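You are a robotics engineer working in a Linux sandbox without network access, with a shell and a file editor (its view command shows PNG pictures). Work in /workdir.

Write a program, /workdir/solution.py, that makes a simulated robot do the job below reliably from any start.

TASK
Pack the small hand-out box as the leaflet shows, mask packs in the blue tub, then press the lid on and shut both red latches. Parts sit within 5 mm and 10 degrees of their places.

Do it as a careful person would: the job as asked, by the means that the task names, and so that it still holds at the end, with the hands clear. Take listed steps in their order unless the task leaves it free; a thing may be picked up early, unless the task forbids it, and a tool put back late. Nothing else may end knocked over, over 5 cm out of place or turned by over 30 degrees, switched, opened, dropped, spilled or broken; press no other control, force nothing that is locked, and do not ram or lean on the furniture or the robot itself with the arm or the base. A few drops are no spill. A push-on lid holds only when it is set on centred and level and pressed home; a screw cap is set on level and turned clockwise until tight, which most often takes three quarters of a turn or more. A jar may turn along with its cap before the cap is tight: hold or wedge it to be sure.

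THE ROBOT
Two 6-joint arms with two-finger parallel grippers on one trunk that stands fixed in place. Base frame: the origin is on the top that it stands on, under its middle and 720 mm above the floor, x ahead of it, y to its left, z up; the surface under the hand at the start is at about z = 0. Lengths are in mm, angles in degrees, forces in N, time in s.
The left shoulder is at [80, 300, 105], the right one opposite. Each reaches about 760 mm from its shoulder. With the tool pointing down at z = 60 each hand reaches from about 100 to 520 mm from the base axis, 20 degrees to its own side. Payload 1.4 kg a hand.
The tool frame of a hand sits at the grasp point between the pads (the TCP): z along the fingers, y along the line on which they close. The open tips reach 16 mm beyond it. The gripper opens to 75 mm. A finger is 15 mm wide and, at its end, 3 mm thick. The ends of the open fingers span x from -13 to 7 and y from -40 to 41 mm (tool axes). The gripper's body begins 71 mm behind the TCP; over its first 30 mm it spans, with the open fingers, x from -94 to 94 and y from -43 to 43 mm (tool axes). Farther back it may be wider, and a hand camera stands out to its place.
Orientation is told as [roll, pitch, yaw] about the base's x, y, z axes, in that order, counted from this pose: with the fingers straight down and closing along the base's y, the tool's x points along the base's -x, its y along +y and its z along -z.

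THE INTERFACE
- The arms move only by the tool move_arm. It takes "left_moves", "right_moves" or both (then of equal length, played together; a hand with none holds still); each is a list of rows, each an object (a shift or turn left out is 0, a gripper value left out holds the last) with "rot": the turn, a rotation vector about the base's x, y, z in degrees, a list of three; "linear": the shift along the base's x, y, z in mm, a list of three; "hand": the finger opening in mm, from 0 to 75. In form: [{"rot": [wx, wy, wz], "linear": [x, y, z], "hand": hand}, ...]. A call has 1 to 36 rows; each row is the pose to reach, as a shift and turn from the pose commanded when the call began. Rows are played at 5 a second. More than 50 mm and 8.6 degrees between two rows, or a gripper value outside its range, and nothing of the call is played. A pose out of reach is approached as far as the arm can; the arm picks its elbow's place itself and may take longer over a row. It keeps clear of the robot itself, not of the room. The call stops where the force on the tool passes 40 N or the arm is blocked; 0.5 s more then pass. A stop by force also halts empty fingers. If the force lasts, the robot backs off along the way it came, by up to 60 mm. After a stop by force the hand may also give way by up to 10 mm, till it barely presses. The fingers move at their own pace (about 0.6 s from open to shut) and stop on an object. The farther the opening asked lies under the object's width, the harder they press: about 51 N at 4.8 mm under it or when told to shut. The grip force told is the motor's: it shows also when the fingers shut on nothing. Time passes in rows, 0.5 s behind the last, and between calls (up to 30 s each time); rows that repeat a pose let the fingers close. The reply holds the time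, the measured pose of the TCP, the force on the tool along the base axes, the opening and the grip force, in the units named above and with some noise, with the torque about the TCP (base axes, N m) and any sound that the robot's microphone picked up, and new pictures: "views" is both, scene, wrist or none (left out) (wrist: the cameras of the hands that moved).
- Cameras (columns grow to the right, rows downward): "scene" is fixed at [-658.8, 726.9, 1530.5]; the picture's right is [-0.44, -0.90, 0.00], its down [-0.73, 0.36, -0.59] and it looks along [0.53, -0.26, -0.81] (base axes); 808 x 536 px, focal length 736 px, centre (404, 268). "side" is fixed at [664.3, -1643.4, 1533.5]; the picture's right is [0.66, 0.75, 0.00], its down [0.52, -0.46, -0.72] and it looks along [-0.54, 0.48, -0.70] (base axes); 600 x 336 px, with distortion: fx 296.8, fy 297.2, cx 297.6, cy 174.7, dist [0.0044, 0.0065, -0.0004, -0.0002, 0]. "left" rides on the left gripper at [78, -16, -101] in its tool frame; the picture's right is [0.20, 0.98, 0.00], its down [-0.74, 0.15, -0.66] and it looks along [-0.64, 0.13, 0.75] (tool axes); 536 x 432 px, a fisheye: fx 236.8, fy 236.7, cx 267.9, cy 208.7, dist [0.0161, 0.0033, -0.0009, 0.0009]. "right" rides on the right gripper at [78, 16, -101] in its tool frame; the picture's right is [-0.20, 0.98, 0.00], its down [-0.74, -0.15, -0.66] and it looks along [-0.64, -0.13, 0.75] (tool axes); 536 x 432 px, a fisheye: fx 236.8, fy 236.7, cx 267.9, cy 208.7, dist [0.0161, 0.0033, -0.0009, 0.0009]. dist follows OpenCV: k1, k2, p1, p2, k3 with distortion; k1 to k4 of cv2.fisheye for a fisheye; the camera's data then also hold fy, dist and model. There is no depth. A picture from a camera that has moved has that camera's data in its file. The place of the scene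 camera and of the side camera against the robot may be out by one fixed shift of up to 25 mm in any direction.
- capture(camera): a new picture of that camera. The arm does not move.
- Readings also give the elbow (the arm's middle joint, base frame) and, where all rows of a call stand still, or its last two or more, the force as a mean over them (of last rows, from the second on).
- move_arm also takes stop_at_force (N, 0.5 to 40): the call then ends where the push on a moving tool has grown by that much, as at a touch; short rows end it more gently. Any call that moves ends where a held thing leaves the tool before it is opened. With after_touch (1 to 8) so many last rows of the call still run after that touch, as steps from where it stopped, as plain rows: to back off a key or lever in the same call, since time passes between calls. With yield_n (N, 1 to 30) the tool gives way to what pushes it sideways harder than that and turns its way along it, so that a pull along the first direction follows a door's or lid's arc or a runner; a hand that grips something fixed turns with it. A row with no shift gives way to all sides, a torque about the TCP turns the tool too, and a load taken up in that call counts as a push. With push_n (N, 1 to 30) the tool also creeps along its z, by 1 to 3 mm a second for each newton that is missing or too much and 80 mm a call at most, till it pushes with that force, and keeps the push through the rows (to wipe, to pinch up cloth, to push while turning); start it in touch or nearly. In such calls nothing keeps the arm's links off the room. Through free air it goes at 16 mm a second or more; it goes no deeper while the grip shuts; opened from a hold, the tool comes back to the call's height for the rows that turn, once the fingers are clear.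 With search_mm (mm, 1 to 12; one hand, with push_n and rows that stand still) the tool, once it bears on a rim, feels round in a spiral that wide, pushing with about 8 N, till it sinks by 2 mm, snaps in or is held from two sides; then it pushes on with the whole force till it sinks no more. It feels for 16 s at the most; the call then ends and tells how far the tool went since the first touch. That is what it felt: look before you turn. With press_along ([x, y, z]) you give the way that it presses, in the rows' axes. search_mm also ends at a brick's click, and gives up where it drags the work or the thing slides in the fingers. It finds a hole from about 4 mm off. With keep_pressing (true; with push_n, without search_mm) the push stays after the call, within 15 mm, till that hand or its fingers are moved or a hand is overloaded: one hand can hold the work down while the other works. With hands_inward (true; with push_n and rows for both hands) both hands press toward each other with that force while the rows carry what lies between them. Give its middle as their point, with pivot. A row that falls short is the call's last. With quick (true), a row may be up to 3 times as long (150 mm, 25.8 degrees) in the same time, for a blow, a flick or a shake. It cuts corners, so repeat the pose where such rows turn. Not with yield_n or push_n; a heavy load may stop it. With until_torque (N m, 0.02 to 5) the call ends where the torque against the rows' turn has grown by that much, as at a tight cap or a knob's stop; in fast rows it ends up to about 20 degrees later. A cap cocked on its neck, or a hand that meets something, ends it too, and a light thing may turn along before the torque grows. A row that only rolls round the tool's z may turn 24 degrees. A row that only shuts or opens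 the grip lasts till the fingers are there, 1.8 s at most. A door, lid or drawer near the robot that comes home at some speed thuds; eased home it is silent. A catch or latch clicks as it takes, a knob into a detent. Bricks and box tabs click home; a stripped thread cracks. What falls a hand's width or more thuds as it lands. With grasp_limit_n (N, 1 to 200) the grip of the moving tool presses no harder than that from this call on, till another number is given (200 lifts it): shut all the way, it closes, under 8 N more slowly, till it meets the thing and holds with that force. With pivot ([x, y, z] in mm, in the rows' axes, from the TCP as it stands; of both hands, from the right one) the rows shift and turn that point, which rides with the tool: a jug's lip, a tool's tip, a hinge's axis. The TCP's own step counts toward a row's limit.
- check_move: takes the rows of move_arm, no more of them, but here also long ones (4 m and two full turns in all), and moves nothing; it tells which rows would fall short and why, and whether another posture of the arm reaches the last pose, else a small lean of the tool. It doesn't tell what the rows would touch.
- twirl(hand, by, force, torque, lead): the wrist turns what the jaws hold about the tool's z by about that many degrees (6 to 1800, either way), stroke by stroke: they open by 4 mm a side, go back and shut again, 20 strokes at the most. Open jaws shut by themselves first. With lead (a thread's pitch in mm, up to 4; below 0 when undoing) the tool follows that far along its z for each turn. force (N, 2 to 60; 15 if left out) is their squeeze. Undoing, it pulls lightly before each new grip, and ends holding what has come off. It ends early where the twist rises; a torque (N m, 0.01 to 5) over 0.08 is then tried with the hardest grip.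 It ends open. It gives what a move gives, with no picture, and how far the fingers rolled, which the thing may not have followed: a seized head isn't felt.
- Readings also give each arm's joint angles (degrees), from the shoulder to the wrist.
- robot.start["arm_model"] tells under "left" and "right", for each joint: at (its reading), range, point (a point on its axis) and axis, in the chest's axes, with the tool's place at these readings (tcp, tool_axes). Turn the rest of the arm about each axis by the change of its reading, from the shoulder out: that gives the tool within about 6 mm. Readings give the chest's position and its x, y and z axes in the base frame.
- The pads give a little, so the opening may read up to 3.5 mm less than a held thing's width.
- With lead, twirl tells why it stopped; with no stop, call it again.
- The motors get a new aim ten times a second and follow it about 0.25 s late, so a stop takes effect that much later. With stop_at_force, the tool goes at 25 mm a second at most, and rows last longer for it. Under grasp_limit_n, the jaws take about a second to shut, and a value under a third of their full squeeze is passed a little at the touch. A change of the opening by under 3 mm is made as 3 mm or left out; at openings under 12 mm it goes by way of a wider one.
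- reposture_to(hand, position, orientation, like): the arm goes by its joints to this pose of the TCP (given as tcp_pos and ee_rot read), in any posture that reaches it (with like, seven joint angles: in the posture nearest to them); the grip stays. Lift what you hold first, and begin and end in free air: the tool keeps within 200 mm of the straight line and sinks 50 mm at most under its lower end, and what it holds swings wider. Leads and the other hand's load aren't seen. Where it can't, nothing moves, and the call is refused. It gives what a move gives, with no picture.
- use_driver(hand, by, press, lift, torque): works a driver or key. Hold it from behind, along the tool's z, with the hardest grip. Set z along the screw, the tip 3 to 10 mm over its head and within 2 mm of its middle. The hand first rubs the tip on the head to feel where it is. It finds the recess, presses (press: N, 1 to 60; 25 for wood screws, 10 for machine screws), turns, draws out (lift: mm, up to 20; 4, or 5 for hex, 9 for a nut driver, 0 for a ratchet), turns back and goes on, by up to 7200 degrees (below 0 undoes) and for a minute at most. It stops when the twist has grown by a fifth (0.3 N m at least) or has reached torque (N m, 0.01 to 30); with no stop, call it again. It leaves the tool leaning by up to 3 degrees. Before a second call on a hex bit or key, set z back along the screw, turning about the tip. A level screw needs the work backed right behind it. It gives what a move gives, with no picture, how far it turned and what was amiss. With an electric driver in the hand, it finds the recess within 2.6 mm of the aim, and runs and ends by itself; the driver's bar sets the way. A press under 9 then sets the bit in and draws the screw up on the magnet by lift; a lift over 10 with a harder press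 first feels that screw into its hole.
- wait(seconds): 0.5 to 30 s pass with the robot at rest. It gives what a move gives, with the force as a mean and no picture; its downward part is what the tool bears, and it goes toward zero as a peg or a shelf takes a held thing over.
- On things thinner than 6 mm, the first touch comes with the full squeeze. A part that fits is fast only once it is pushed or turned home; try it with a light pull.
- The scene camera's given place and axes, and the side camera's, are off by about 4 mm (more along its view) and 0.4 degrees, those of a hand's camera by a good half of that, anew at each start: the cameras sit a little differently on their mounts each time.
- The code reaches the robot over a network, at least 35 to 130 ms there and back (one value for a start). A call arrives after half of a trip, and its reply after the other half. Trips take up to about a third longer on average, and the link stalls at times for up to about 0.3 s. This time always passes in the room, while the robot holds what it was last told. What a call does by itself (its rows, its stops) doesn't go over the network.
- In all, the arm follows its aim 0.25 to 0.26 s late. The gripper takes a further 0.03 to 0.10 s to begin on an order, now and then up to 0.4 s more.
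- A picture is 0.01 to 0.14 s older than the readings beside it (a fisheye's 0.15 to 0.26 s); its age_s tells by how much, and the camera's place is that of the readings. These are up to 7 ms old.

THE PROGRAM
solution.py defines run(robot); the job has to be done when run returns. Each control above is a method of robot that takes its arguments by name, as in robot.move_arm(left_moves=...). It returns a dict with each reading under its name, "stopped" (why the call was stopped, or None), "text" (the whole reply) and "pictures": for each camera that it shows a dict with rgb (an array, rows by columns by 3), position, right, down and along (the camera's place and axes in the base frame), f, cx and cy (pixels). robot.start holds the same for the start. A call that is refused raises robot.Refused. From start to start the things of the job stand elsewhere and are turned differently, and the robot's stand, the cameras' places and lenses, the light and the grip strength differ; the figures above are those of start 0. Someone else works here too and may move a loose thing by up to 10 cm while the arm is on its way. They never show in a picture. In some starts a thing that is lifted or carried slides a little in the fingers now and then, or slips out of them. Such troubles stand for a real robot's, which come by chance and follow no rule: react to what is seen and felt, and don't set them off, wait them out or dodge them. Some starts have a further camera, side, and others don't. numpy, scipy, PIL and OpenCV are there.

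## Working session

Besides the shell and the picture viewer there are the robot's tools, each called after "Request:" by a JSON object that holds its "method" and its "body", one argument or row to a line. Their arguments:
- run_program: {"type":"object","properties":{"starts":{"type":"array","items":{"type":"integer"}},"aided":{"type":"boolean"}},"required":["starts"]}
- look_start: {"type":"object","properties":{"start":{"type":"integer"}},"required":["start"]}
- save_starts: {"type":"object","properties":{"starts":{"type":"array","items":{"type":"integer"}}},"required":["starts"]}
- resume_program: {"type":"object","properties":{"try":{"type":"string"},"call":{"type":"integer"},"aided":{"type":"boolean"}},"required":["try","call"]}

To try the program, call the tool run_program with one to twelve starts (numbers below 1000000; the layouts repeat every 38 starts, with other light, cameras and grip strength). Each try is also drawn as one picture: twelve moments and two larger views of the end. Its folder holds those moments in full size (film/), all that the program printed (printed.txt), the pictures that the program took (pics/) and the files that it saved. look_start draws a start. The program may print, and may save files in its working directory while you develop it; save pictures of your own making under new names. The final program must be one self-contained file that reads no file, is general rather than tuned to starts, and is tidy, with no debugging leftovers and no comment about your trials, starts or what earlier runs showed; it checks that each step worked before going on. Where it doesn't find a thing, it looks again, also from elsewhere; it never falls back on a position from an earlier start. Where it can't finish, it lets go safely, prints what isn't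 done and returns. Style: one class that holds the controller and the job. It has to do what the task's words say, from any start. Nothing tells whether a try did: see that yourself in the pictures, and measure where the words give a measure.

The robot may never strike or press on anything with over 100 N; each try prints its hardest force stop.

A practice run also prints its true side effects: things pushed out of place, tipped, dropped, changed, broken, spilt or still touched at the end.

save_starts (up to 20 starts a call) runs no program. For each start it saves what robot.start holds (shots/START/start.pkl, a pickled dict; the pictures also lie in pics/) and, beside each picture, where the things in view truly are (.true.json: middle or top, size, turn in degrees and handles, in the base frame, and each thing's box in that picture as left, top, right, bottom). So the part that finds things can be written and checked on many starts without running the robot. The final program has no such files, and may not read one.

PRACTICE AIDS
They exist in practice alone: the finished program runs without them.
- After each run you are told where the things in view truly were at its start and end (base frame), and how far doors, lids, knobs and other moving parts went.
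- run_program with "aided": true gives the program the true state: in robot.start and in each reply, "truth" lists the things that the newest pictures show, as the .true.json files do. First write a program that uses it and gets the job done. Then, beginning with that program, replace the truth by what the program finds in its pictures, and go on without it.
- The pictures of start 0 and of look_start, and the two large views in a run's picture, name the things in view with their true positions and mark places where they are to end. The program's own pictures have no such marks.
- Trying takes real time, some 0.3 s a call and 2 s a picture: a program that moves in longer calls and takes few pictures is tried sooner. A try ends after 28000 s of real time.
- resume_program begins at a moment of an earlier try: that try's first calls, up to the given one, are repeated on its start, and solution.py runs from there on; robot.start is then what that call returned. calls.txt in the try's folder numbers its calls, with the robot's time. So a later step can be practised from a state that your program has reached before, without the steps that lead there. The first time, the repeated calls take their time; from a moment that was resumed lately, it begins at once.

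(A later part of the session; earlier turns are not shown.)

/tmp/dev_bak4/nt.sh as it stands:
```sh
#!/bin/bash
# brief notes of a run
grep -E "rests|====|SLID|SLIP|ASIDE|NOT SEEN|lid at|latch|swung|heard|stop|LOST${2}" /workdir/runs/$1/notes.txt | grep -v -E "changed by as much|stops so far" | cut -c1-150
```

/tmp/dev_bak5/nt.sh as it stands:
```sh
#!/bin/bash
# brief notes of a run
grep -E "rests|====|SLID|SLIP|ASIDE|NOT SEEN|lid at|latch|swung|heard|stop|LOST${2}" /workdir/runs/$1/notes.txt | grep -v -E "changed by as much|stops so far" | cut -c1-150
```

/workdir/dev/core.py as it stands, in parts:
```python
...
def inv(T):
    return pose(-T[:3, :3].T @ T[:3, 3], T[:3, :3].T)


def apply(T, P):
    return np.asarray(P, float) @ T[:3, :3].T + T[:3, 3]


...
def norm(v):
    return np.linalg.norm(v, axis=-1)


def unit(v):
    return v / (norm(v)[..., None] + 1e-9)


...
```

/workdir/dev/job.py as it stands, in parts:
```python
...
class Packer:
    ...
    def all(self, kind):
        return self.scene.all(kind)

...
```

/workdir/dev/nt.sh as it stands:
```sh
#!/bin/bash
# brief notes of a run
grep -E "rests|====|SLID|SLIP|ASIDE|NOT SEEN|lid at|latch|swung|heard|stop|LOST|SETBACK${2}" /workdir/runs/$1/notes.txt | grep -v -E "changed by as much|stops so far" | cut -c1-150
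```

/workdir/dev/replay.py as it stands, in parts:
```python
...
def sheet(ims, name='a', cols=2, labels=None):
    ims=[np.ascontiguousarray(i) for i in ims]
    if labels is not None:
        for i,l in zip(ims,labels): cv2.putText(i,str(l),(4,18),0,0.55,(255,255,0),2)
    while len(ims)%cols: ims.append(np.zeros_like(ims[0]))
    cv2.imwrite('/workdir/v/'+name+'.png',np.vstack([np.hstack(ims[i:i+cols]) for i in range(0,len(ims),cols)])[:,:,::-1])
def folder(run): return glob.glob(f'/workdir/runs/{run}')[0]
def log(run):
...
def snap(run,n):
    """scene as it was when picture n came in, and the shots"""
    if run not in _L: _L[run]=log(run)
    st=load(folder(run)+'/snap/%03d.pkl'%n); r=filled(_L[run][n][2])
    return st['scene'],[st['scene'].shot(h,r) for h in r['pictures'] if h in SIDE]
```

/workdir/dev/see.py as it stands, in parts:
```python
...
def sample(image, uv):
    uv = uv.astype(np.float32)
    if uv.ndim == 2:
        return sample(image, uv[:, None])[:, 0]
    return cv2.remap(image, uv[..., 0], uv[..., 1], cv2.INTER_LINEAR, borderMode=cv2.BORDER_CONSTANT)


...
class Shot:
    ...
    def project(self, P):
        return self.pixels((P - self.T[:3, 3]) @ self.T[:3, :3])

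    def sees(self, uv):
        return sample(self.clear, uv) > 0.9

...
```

```bash
cd /workdir/dev; ./nt.sh 027_start45 | grep -v rests | head -60
```

```text
19 67 ==== tub left 6.4 lean 22 at [54.  0. 37.] [654.5 259.7] -> [-79.   0.   4.] 
27 104    in hand [ 0.1 -0.1  7.7  0.  -0.2  0.5] 2.6 SLID
33 120 ==== mask left 1.5 lean 0 at [ 0.  0. 47.] [262.2 483.6] -> [ 0. 34.  3.] 
46 160 ==== mask left 1.8 lean 0 at [ 0.  0. 47.] [226.3 374. ] -> [0. 0. 3.] 
58 198 ==== mask left 1.8 lean 0 at [ 0.  0. 47.] [395.5 513.7] -> [  0. -34.   3.] 
73 241 ==== mask left 2.1 lean 0 at [ 0.  0. 47.] [164.7 674.9] -> [-0. 68.  3.] 
89 292 ==== mask left 2.7 lean 0 at [ 0.  0. 47.] [391.4 712.1] -> [  0. -68.   3.] 
102 333 ==== wipes left 1.6 lean 0 at [ 0.  0. 47.] [463.5 185.3] -> [33.3 34.   4. ] 
116 374 ==== wipes left 2.3 lean 0 at [ 0.  0. 47.] [ 191.4 -123.4] -> [33.3  0.   4. ] 
131 415 ==== wipes right 2.8 lean 0 at [ 0.  0. 47.] [ 402.3 -267.5] -> [33.3 68.   4. ] 
146 460 ==== wipes right 2.9 lean 0 at [ 0.  0. 47.] [ 325.6 -252.6] -> [ 33.3 -34.    4. ] 
161 502 ==== wipes left 2.3 lean 0 at [ 0.  0. 47.] [293.7 164.3] -> [ 33.3 -34.    4. ] 
176 546 ==== wipes left 3.4 lean 0 at [-17.   0.  47.] [480.1 -21.2] -> [ 33.3 -68.    4. ] 
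192 587 ==== bottle left 2.1 lean 0 at [ 0.  0. 58.] [ 344.2 -110.6] -> [103.2 -34.    4. ] 
204 621 ==== bottle left 2.1 lean 0 at [ 0.  0. 58.] [ 142.2 -197.4] -> [103.2   0.    4. ] 
217 658 ==== bottle right 3.1 lean 0 at [ 0.  0. 58.] [ 475.2 -187.9] -> [103.2  34.    4. ] 
230 695 ==== bottle right 3.0 lean 0 at [ 0.  0. 58.] [ 454.6 -352.3] -> [103.2  68.    4. ] 
243 733 ==== bottle left 3.9 lean 0 at [ 0.  0. 58.] [ 480.9 -133.2] -> [103.2 -68.    4. ] 
256 775 ==== lid left 5.2 lean -10 at [ 0.  0. 31.] [567.4 579.1] -> [ 0.   0.  70.2] 
264 805 stop stopped in row 13 (left hand): the force on the tool passed its limit at 57 N (the re [ 43.7  -1.4  14.9   2.2 -15.7  -3.3] [3.5, -1.8, 3
266 810 stop stopped in row 15 (left hand): the force on the tool passed its limit at 50 N (the re [40.7 -6.5 12.5  1.6 -8.6 -0.6] [2.2, -3.0, 4.5]
268 815 stop stopped in row 15 (left hand): the force on the tool passed its limit at 48 N (the re [ 39.2  -7.6  14.3   0.2 -10.   -0.5] [2.6, -2.4, 5
269 817 SETBACK the left arm is hindered
270 825    in hand [ -6.8   2.6  -1.6  -4.5 -13.8  -2. ] 17.8 SLID
278 848 ==== lid left 4.5 lean 0 at [ 0.  0. 31.] [206.2 522.2] -> [ 0.   0.  70.2] 
284 868    in hand [ 8.5 -0.8 -5.1  2.4 17.   0.3] 17.8 SLID
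285 872 stop ['row 4 (row 4: joint 4 at its end (1 is at the shoulder); short by 30.0 mm and 1.0 d [-161.2  -51.1   39.2   17.1    1.2    1.4] [-2.7, 
291 889    lid at 0 [-0.7 -0.5  1.3 -0.   0.1  0.1]
298 900 ==== latch left [249.1 298.9]
299 906 latch -12.5 [-5.5 -2.   0.2] 0.9
305 921    swung 39.8 [ 2.6 -1.1 -3.9] [ 1.2  3.8 -4.6]
307 926 latch 80.5 [-0.5 -1.   0.2] 0.9
317 945 latch 89.0 [ 0.  -1.5 -0. ] 0.9
317 945 ==== latch right [272.3 -32.4]
319 952 latch -14.0 [-1. -2.  0.] 1.0
325 966    swung 38.6 [ 1.3  0.5 -3.8] [-0.5 -3.  -2. ]
327 972 latch 78.0 [-0.5 -1.5  0. ] 0.9
334 985 latch 87.0 [-0.5 -1.5  0. ] 1.0
```

View /workdir/runs/027_start45/film.png

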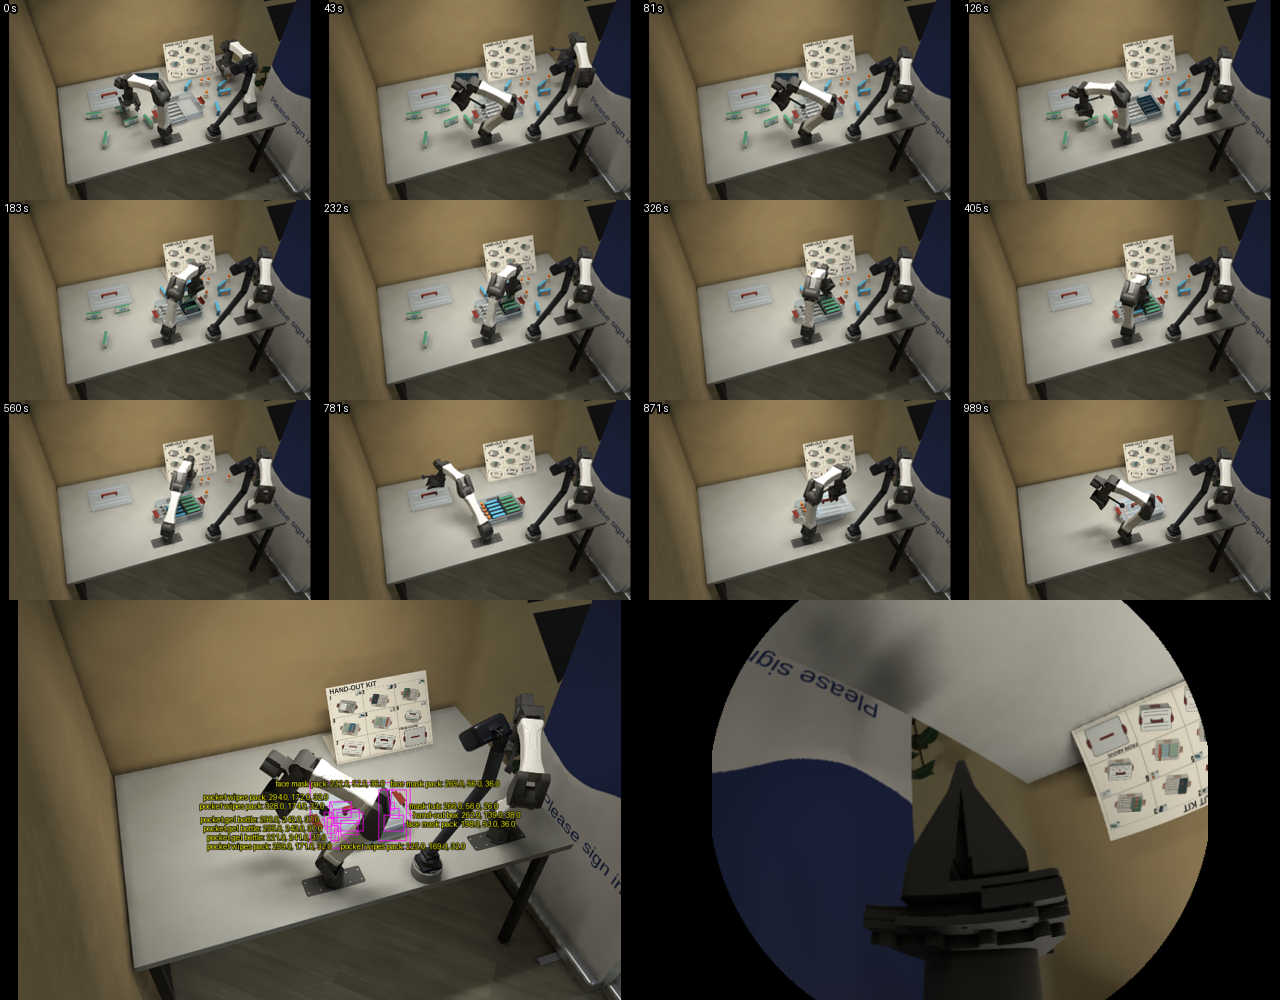

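```bash
cd /workdir/dev; grep -n -A60 "==== lid left 5.2" ../runs/027_start45/notes.txt | cut -c1-330 | head -70; cat pk.py lk.py replay.py
```

```text
343:256 775 ==== lid left 5.2 lean -10 at [ 0.  0. 31.] [567.4 579.1] -> [ 0.   0.  70.2] 
344-257 781 look [ 0.   0.   0.1 -0.1  0.   0. ] li0.86/301 
345-258 784 look [ 0. -0.  0. -0.  0.  0.] li0.83/351 
346-258 784    over [-0.3  3.5 -3.   0.3 -0.   0. ]
347-259 787    line [ 0.6  0.5  2.   0.3 -0.  -0.4]
348-260 789    at [-0.5 -0.1  1.2  0.1  0.3 -0.1]
349-261 790 grip 18.8 53.8
350-263 800 look [-0.1 -0.  -0.1  0.  -0.  -0. ] tu0.53/20 li*0.82/370 wi0.54/41 
351-263 800    in hand [ 0.7 -1.3 -1.4  2.5 -0.1  0.6] 17.8 
352-264 TEXT ['the left upper arm leant on something, up to 51 N', 'hardest press of base, trunk or arm so far: 51 N', 'stops so far: 1, the hardest at 57 N']
353-264 805 stop stopped in row 13 (left hand): the force on the tool passed its limit at 57 N (the re [ 43.7  -1.4  14.9   2.2 -15.7  -3.3] [3.5, -1.8, 3.7]
354-265 TEXT ['the left upper arm leant on something, up to 9 N', 'hardest press of base, trunk or arm so far: 51 N', 'stops so far: 1, the hardest at 57 N']
355-266 TEXT ['the left upper arm leant on something, up to 41 N', 'hardest press of base, trunk or arm so far: 51 N', 'stops so far: 2, the hardest at 57 N']
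356-266 810 stop stopped in row 15 (left hand): the force on the tool passed its limit at 50 N (the re [40.7 -6.5 12.5  1.6 -8.6 -0.6] [2.2, -3.0, 4.5]
357-267 TEXT ['the left upper arm leant on something, up to 20 N', 'hardest press of base, trunk or arm so far: 51 N', 'stops so far: 2, the hardest at 57 N']
358-268 TEXT ['the left upper arm leant on something, up to 38 N', 'hardest press of base, trunk or arm so far: 51 N', 'stops so far: 3, the hardest at 57 N']
359-268 815 stop stopped in row 15 (left hand): the force on the tool passed its limit at 48 N (the re [ 39.2  -7.6  14.3   0.2 -10.   -0.5] [2.6, -2.4, 5.6]
360-269 TEXT ['the left upper arm leant on something, up to 18 N', 'hardest press of base, trunk or arm so far: 51 N', 'stops so far: 3, the hardest at 57 N']
361-269 817 SETBACK the left arm is hindered
362-270 TEXT ['hardest press of base, trunk or arm so far: 51 N', 'stops so far: 3, the hardest at 57 N']
363-270 825 look [ 0.  -0.1 -0.1  0.  -0.   0. ] bo0.51/58 li*0.79/337 
364-270 825    in hand [ -6.8   2.6  -1.6  -4.5 -13.8  -2. ] 17.8 SLID
365-271 TEXT ['hardest press of base, trunk or arm so far: 51 N', 'stops so far: 3, the hardest at 57 N']
366-271 831 look [-0. -0.  0. -0.  0. -0.] li*0.81/337 
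367-271 831    in hand [ 0.1 -0.1 -0.   0.1 -0.1 -0. ] 17.8 
368-271 831    over [ 2.1 -0.6 19.2 -0.5 -0.6 -0.3]
369-272 TEXT ['hardest press of base, trunk or arm so far: 51 N', 'stops so far: 3, the hardest at 57 N']
370-272 835    line [-1.1 -0.8 -0.2 -0.3  0.2  0.2]
371-273 TEXT ['hardest press of base, trunk or arm so far: 51 N', 'stops so far: 3, the hardest at 57 N']
372-273 837    line [-0.2 -0.2  0.5  0.2  0.  -0.1]
373-274 TEXT ['hardest press of base, trunk or arm so far: 51 N', 'stops so far: 3, the hardest at 57 N']
374-274 838 stop stopped in row 7 (left hand): the force on the tool changed by as much as was asked;  [-1.8  0.8  9.   0.5  0.7 -0.3] [-3.1, -1.8, -1.8]
375-274 838    down -4 [-2.4  1.2  5.   0.5  0.8 -0.3]
376-275 TEXT ['hardest press of base, trunk or arm so far: 51 N', 'stops so far: 3, the hardest at 57 N']
377-275 840 stop stopped in row 6 (left hand): the force on the tool changed by as much as was asked;  [-2.2  0.9  9.   0.6  0.8 -0.4] [4.9, 1.3, 0.1]
378-275 840    down -4 [-2.9  1.3  5.   0.6  0.8 -0.3]
379-276 TEXT ['hardest press of base, trunk or arm so far: 51 N', 'stops so far: 3, the hardest at 57 N']
380-276 842    down -4 [-3.1  1.5  3.9  0.5  0.9 -0.3]
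381-277 TEXT ['hardest press of base, trunk or arm so far: 51 N', 'stops so far: 3, the hardest at 57 N']
382-278 TEXT ['hardest press of base, trunk or arm so far: 51 N', 'stops so far: 3, the hardest at 57 N']
383-278 848 look [0. 0. 0. 0. 0. 0.]  
384-278 848 rests [-54.  386.9 -67.8] 66.2 False ([135], 0.86, 339)
385-278 848 ==== lid left 4.5 lean 0 at [ 0.  0. 31.] [206.2 522.2] -> [ 0.   0.  70.2] 
386-279 TEXT ['hardest press of base, trunk or arm so far: 51 N', 'stops so far: 3, the hardest at 57 N']
387-279 851 look [-0.  -0.  -0.2  0.  -0.   0. ] bo0.74/100 li0.89/375 bo0.54/29 
388-280 TEXT ['hardest press of base, trunk or arm so far: 51 N', 'stops so far: 3, the hardest at 57 N']
389-280 855 look [ 0. -0. -0. -0. -0. -0.] li0.87/426 bo0.56/28 
390-280 855    over [-0.6  0.8  1.   0.2  0.2 -0.4]
391-281 TEXT ['hardest press of base, trunk or arm so far: 51 N', 'stops so far: 3, the hardest at 57 N']
392-281 858    line [-0.4  0.1  0.2 -0.2 -0.2 -0.2]
393-282 TEXT ['hardest press of base, trunk or arm so far: 51 N', 'stops so far: 3, the hardest at 57 N']
394-282 860    at [-0.2  0.4  0.5 -0.1 -0.1  0.1]
395-283 TEXT ['hardest press of base, trunk or arm so far: 51 N', 'stops so far: 3, the hardest at 57 N']
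396-283 862 grip 17.5 54.2
397-284 TEXT ['the left upper arm leant on something, up to 17 N', 'hardest press of base, trunk or arm so far: 51 N', 'stops so far: 3, the hardest at 57 N']
398-284 868 look [ 0. -0.  0. -0. -0.  0.] bo0.37/19 li*0.81/493 
399-284 868    in hand [ 8.5 -0.8 -5.1  2.4 17.   0.3] 17.8 SLID
400-285 TEXT ['the left upper arm leant on something, up to 16 N', 'hardest press of base, trunk or arm so far: 51 N', 'stops so far: 3, the hardest at 57 N']
401-285 872 stop ['row 4 (row 4: joint 4 at its end (1 is at the shoulder); short by 30.0 mm and 1.0 d [-161.2  -51.1   39.2   17.1    1.2    1.4] [-2.7, 3.2, -4.3]
402-286 TEXT ['hardest press of base, trunk or arm so far: 51 N', 'stops so far: 3, the hardest at 57 N']
403-287 TEXT ['hardest press of base, trunk or arm so far: 51 N', 'stops so far: 3, the hardest at 57 N']
from replay import *
run=sys.argv[1]; L=log(run); ims=[]; names=[]
k=float(sys.argv[3]) if len(sys.argv)>3 else 1
want=sys.argv[2]
for n in L:
    if want=='all' or ('-' in want and int(want.split('-')[0])<=n<=int(want.split('-')[1])) or str(n) in want.split(','):
        for c,p in filled(L[n][2])['pictures'].items():
            im=p['rgb'][20:280,88:448]
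            ims.append(cv2.resize((255*(im/255.)**0.7).astype(np.uint8),None,fx=k,fy=k,interpolation=cv2.INTER_CUBIC)); names.append('%d%s'%(n,c[0]))
sheet(ims,cols=int(1500/360/k),labels=names)
from replay import *
run=sys.argv[1]; L=log(run); ims=[]; names=sys.argv[2].split(',')
for n in names:
    f=glob.glob(f'{folder(run)}/look/{int(n):03d}.jpg') if n[0]!='+' else []
    if f: im=cv2.imread(f[0])[:,:,::-1]
    else:
        im=cv2.resize(list(filled(L[int(n)][2])['pictures'].values())[0]['rgb'][:304],None,fx=1.5,fy=1.5,interpolation=cv2.INTER_CUBIC); im=(255*(im/255.)**0.7).astype(np.uint8)
    ims.append(im)
sheet(ims,labels=names)
from devrun import *
import glob, sys
def sheet(ims, name='a', cols=2, labels=None):
    ims=[np.ascontiguousarray(i) for i in ims]
    if labels is not None:
        for i,l in zip(ims,labels): cv2.putText(i,str(l),(4,18),0,0.55,(255,255,0),2)
    while len(ims)%cols: ims.append(np.zeros_like(ims[0]))
    cv2.imwrite('/workdir/v/'+name+'.png',np.vstack([np.hstack(ims[i:i+cols]) for i in range(0,len(ims),cols)])[:,:,::-1])
def folder(run): return glob.glob(f'/workdir/runs/{run}')[0]
def log(run):
    out={}; files=sorted(f for f in glob.glob(folder(run)+'/pics/*.png') if os.path.basename(f)[:3]!='000' and ('left' in f or 'right' in f))
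    files.sort(key=lambda f:int(os.path.basename(f).split('_')[0]))
    with open(folder(run)+'/log.pkl','rb') as f:
        while True:
            try: n,name,kw,r=pickle.load(f)
            except EOFError: break
            out[n]=(name,kw,r)
    need=[p for n in out for c,p in sorted(out[n][2]['pictures'].items()) if c in SIDE]
    for p,f in zip(need[::-1],files[::-1]): p['file']=f
    return out
def filled(r):
    return dict(r,pictures={c:dict(p,rgb=cv2.imread(p['file'])[:,:,::-1]) for c,p in r['pictures'].items() if 'file' in p})
LOUD=[]
class Done(Exception): pass
class Fake:
    Refused=KeyError; steps=99
    def __init__(s,run,at,until,looked=None):
        s.L,s.calls,s.until,s.cb=log(run),at,until,looked
    def __getattr__(s,name):
        def call(**kw):
            s.calls+=1
            if s.calls>s.until or s.calls not in s.L: raise Done
            return filled(s.L[s.calls][2])
        return call
    def checkpoint(s,job): pass
    def write(s,*w):
        if LOUD: print(*w)
    def looked(s,job,shot):
        if s.cb: s.cb(job,shot)
def job_at(run,call,looked=None,until=None):
    at=max(int(os.path.basename(f)[:-4]) for f in glob.glob(folder(run)+'/ck/*.pkl') if int(os.path.basename(f)[:-4])<=call)
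    job=Packer.__new__(Packer); job.__dict__.update(load(folder(run)+'/ck/%03d.pkl'%at),robot=Fake(run,at,until or call,looked))
    return job
def rerun(run,call,until,looked=None):
    job=job_at(run,call,looked,until)
    try: job.run()
    except Done: pass
    return job

_L={}
def snap(run,n):
    """scene as it was when picture n came in, and the shots"""
    if run not in _L: _L[run]=log(run)
    st=load(folder(run)+'/snap/%03d.pkl'%n); r=filled(_L[run][n][2])
    return st['scene'],[st['scene'].shot(h,r) for h in r['pictures'] if h in SIDE]
```

```bash
cd /workdir/dev; python3 pk.py 027_start42 160-181 1; python3 - <<'E'
from replay import *
L=log('027_start42')
for n in (157,158,189,190):
    name,kw,r=L[n]
    print(n,name,r['t'],r['stopped'],r['right_tcp_pos'],r['right_width'])
    if n in (158,190): print([np.round(m['linear']).tolist() for m in kw['right_moves'][:13]])
E
grep -l SLIPPED ../runs/*/notes.txt
```

```text
157 move_arm 476.6 None [478.5, -413.3, 53.4] 20.6
158 move_arm 479.2 stopped in row 7 (right hand): the held thing left the tool; the commanded pose is now the measured one [483.1, -332.8, 147.2] 0.0
[[0.0, -0.0, 9.0], [0.0, -0.0, 26.0], [0.0, -0.0, 53.0], [0.0, -0.0, 79.0], [2.0, 22.0, 94.0], [4.0, 67.0, 97.0], [1.0, 111.0, 99.0], [-7.0, 155.0, 101.0], [-19.0, 198.0, 103.0], [-37.0, 240.0, 105.0], [-58.0, 279.0, 106.0], [-84.0, 316.0, 108.0], [-115.0, 349.0, 109.0]]
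189 move_arm 609.1 None [530.6, -190.9, 60.5] 22.0
190 move_arm 612.3 stopped in row 11 (right hand): the held thing left the tool; the commanded pose is now the measured one [368.0, -20.8, 159.5] 0.0
[[-0.0, -0.0, 9.0], [-0.0, -0.0, 26.0], [-0.0, -1.0, 51.0], [-1.0, -1.0, 77.0], [-10.0, 14.0, 94.0], [-32.0, 51.0, 97.0], [-59.0, 85.0, 100.0], [-89.0, 116.0, 103.0], [-122.0, 144.0, 105.0], [-157.0, 169.0, 106.0], [-196.0, 190.0, 107.0], [-236.0, 206.0, 107.0], [-278.0, 218.0, 107.0]]
../runs/020_start9/notes.txt
../runs/027_start42/notes.txt
```

View /workdir/v/a.png

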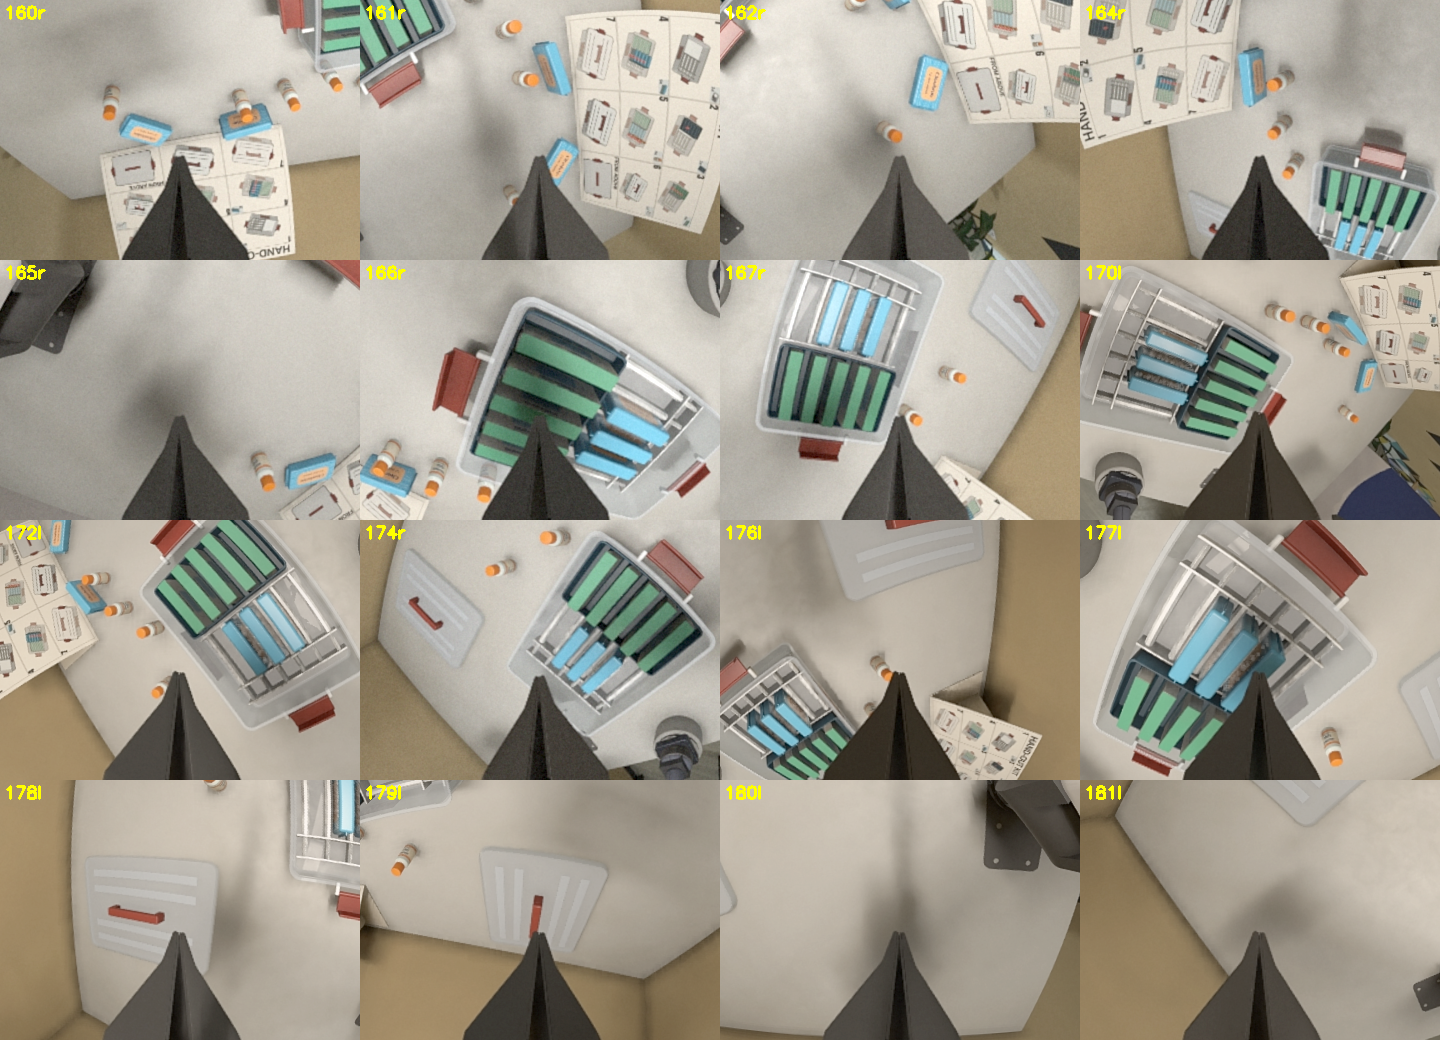

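```bash
cd /workdir/dev; cat > t37.py <<'E'
from replay import *
# rectified side faces of standing packs
def face(shot,T,y,k=5):
    x,z=np.meshgrid(np.arange(-55,55,1/k)*-np.sign(y),np.arange(60,-4,-1/k))
    return sample(shot.rgb,shot.project(apply(T,np.dstack([x,np.full(x.shape,y),z]))))
ims=[];names=[]
for run in ('027_start42','027_start39'):
  for n in sorted(int(os.path.basename(f)[:3]) for f in glob.glob(folder(run)+'/snap/*.pkl'))[17:70]:
    sc,shots=snap(run,n)
    for shot in shots:
      for t in sc.things:
        if t.kind in('wipes','mask') and not t.holder and not t.packed:
            e=apply(inv(t.T),shot.T[:3,3]); y=np.sign(e[1])*(10.5 if t.kind=='wipes' else 9)
            q=abs(unit(e)[1])/norm(e)**2*1e4
            uv=shot.project(apply(t.T,np.array([[-40,y,28],[40,y,28],[0,y,28]])))
            if q>0.13 and shot.sees(uv).all(): ims.append((q,t.kind,face(shot,t.T,y,3),'%d %.0f'%(n,norm(e))))
ims.sort(key=lambda i:-i[0])
sel=[i for i in ims if i[1]=='wipes'][:8]+[i for i in ims if i[1]=='mask'][:4]
sheet([(255*(i[2]/255.)**0.7).astype(np.uint8) for i in sel],cols=4,labels=[i[3] for i in sel])
E
python3 t37.py; grep -B8 -A12 SLIPPED ../runs/020_start9/notes.txt | cut -c1-200
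```

```text
32 115 ==== tub left 4.0 lean 0 at [54.  0. 37.] [130.9 561.9] -> [-79.   0.   4.] 
33 118 look [-0.1 -0.   0.1  0.  -0.   0. ] tu0.77/131 
34 121 look [ 0.1 -0.  -0.2  0.   0.   0. ] tu0.75/141 
34 121    over [-0.8 -2.7  0.8  0.3  0.6  0.4]
35 123    line [ 0.4 -0.   0.6 -0.1  0.   0.2]
36 126    at [ 0.1  0.2  0.2 -0.1 -0.1  0. ]
37 128 grip 2.9 25.2
38 130 stop stopped in row 5 (left hand): the held thing left the tool; the commanded pose is now [-75.6 535.2 -10.1  -0.6   2.1 159.8] [-0.7, -0.5, 0.2]
39 132 SLIPPED tub [186.3 547.1 128.8] set()
40 134 look [-0.  0. -0. -0. -0.  0.] li0.88/142 
41 139 look [ 0.  0. -0.  0. -0. -0.]  
41 139 ==== tub left 3.9 lean 0 at [54.  0. 37.] [127.6 571.9] -> [-79.   0.   4.] 
42 144 look [-0.1 -0.1 -0.   0.1 -0.   0. ] tu0.76/132 
43 147 look [ 0.  -0.  -0.1  0.1 -0.  -0. ] tu0.76/149 
43 147    over [ 0.2 -0.4 -0.7  0.7 -0.5 -0.5]
44 149    line [ 0.1  0.3  0.1 -0.1  0.  -0.5]
45 152    at [-1.  -0.   0.6 -0.2  0.1 -0.4]
46 154 grip 2.6 25.3
47 160 look [-0. -0. -0.  0. -0.  0.] bo0.77/305 tu*0.86/172 
      ERR tub [0.6 0.  1.5] -0.1 tilt 2 3 box [5.1 0.4 0.3] eye [ 0.5 -0.5  0.7]
47 160    in hand [ 1.  -0.9 -1.   1.1 -0.4 -0.1] 2.6 Traceback (most recent call last):
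  File "/workdir/dev/t37.py", line 19, in <module>
    sheet([(255*(i[2]/255.)**0.7).astype(np.uint8) for i in sel],cols=4,labels=[i[3] for i in sel])
    ~~~~~^^^^^^^^^^^^^^^^^^^^^^^^^^^^^^^^^^^^^^^^^^^^^^^^^^^^^^^^^^^^^^^^^^^^^^^^^^^^^^^^^^^^^^^^^^
  File "/workdir/dev/replay.py", line 8, in sheet
    cv2.imwrite('/workdir/v/'+name+'.png',np.vstack([np.hstack(ims[i:i+cols]) for i in range(0,len(ims),cols)])[:,:,::-1])
                                          ~~~~~~~~~^^^^^^^^^^^^^^^^^^^^^^^^^^^^^^^^^^^^^^^^^^^^^^^^^^^^^^^^^^^^
    return _nx.concatenate(arrs, 0, dtype=dtype, casting=casting)
           ~~~~~~~~~~~~~~~^^^^^^^^^^^^^^^^^^^^^^^^^^^^^^^^^^^^^^^
ValueError: need at least one array to concatenate
```

View /workdir/v/a.png

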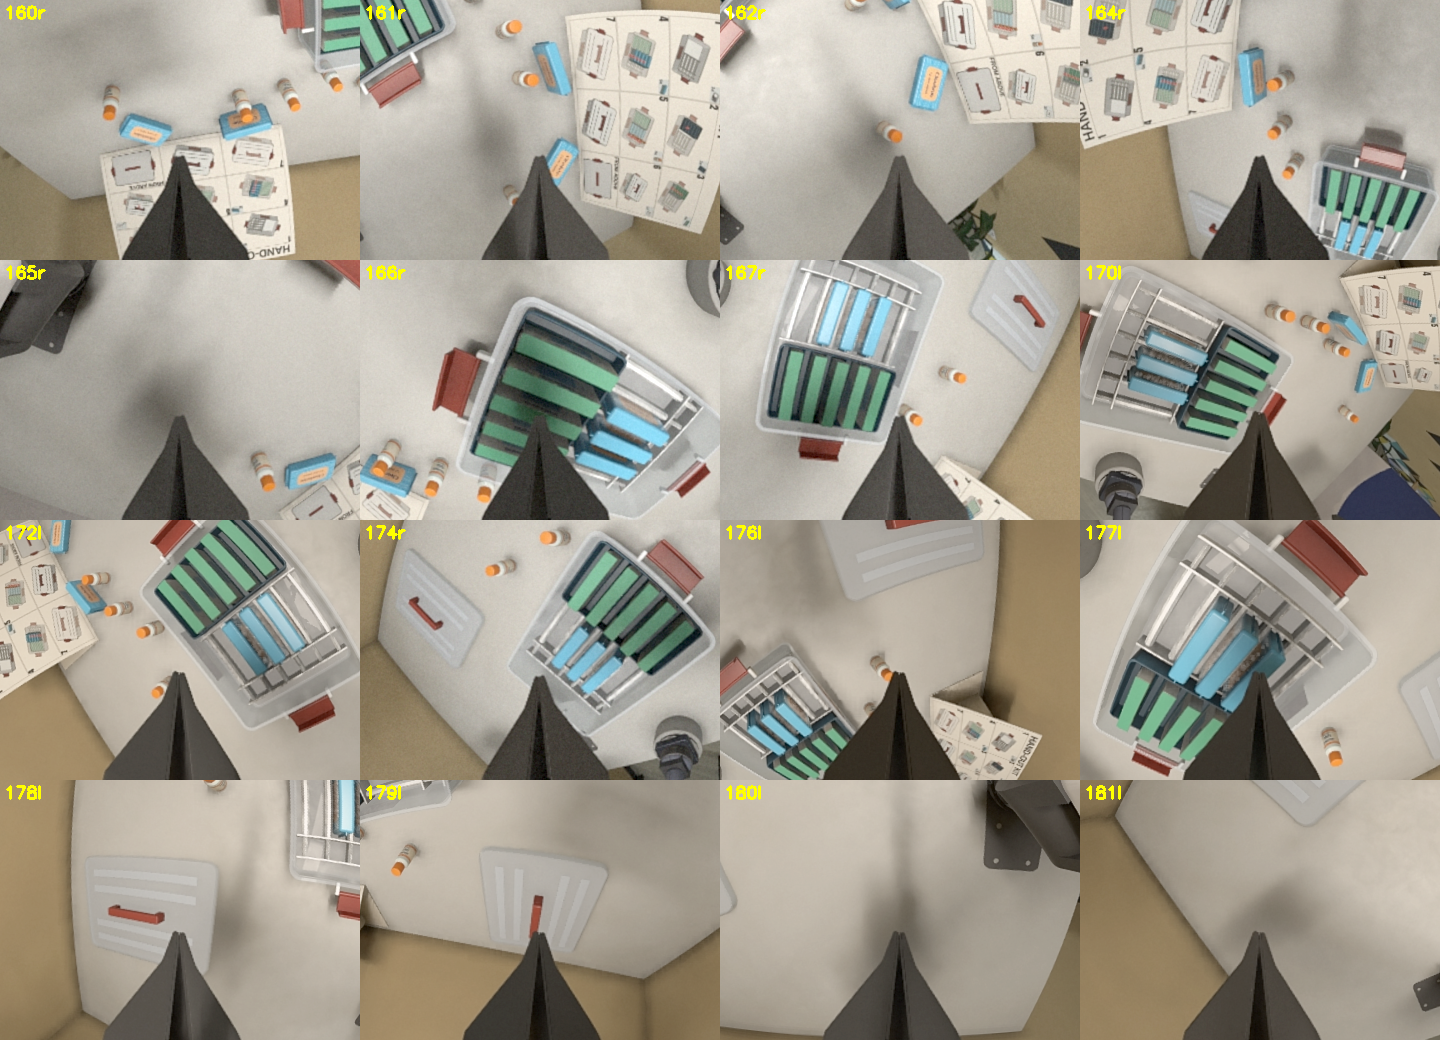

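```bash
cd /workdir/dev; sed -i 's/q>0.13/q>0.04/; s/\[17:70\]/[14:70]/' t37.py; python3 t37.py
```

```text
(no output)
```

View /workdir/v/a.png

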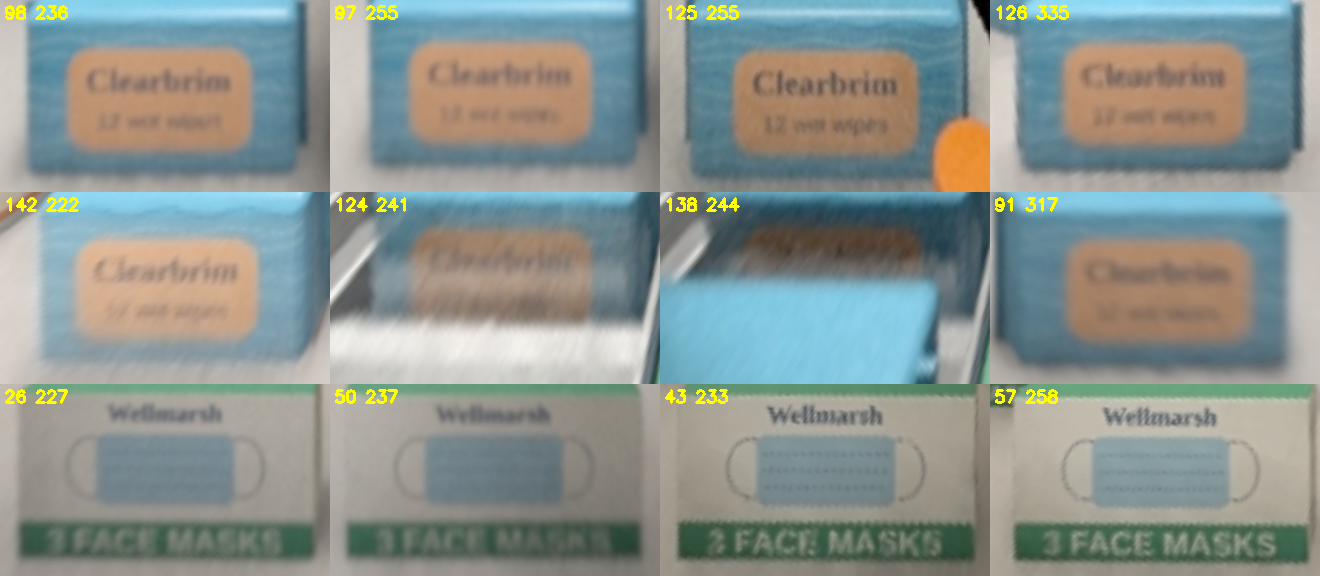

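```bash
cd /workdir/dev; python3 - <<'E'
from replay import *
L=log('021_start6')
print([n for n in L if L[n][2]['pictures']])
print(sorted(os.listdir(folder('021_start6')+'/snap'))[-30:])
for n in L:
    if n>=83 and L[n][2].get('truth'):
        print(n,[(t['name'][7:12],t['centre'],t['yaw'],t['tilt']) for t in L[n][2]['truth'] if t['tilt']>20])
E
python3 pk.py 021_start6 78-110 1
```

```text
[2, 3, 4, 5, 6, 7, 8, 9, 10, 12, 13, 14, 15, 16, 17, 18, 19, 20, 21, 27, 28, 29, 30, 31, 37, 38, 39, 41, 42, 49, 50, 51, 52, 53, 59, 60, 61, 63, 64, 70, 71, 72, 73, 74, 80, 81, 82]
['020.pkl', '021.pkl', '027.pkl', '028.pkl', '029.pkl', '030.pkl', '031.pkl', '037.pkl', '038.pkl', '039.pkl', '041.pkl', '042.pkl', '049.pkl', '050.pkl', '051.pkl', '052.pkl', '053.pkl', '059.pkl', '060.pkl', '061.pkl', '063.pkl', '064.pkl', '070.pkl', '071.pkl', '072.pkl', '073.pkl', '074.pkl', '080.pkl', '081.pkl', '082.pkl']
83 [('wipes', [260.0, -104.0, 11.0], 139.0, 90), ('gel b', [378.0, -386.0, 13.0], -28.0, 90), ('sk pa', [329.0, 476.0, 8.0], -7.0, 90), ('gel b', [400.0, -248.0, 13.0], 179.0, 90), ('wipes', [265.0, -367.0, 11.0], -106.0, 90)]
```

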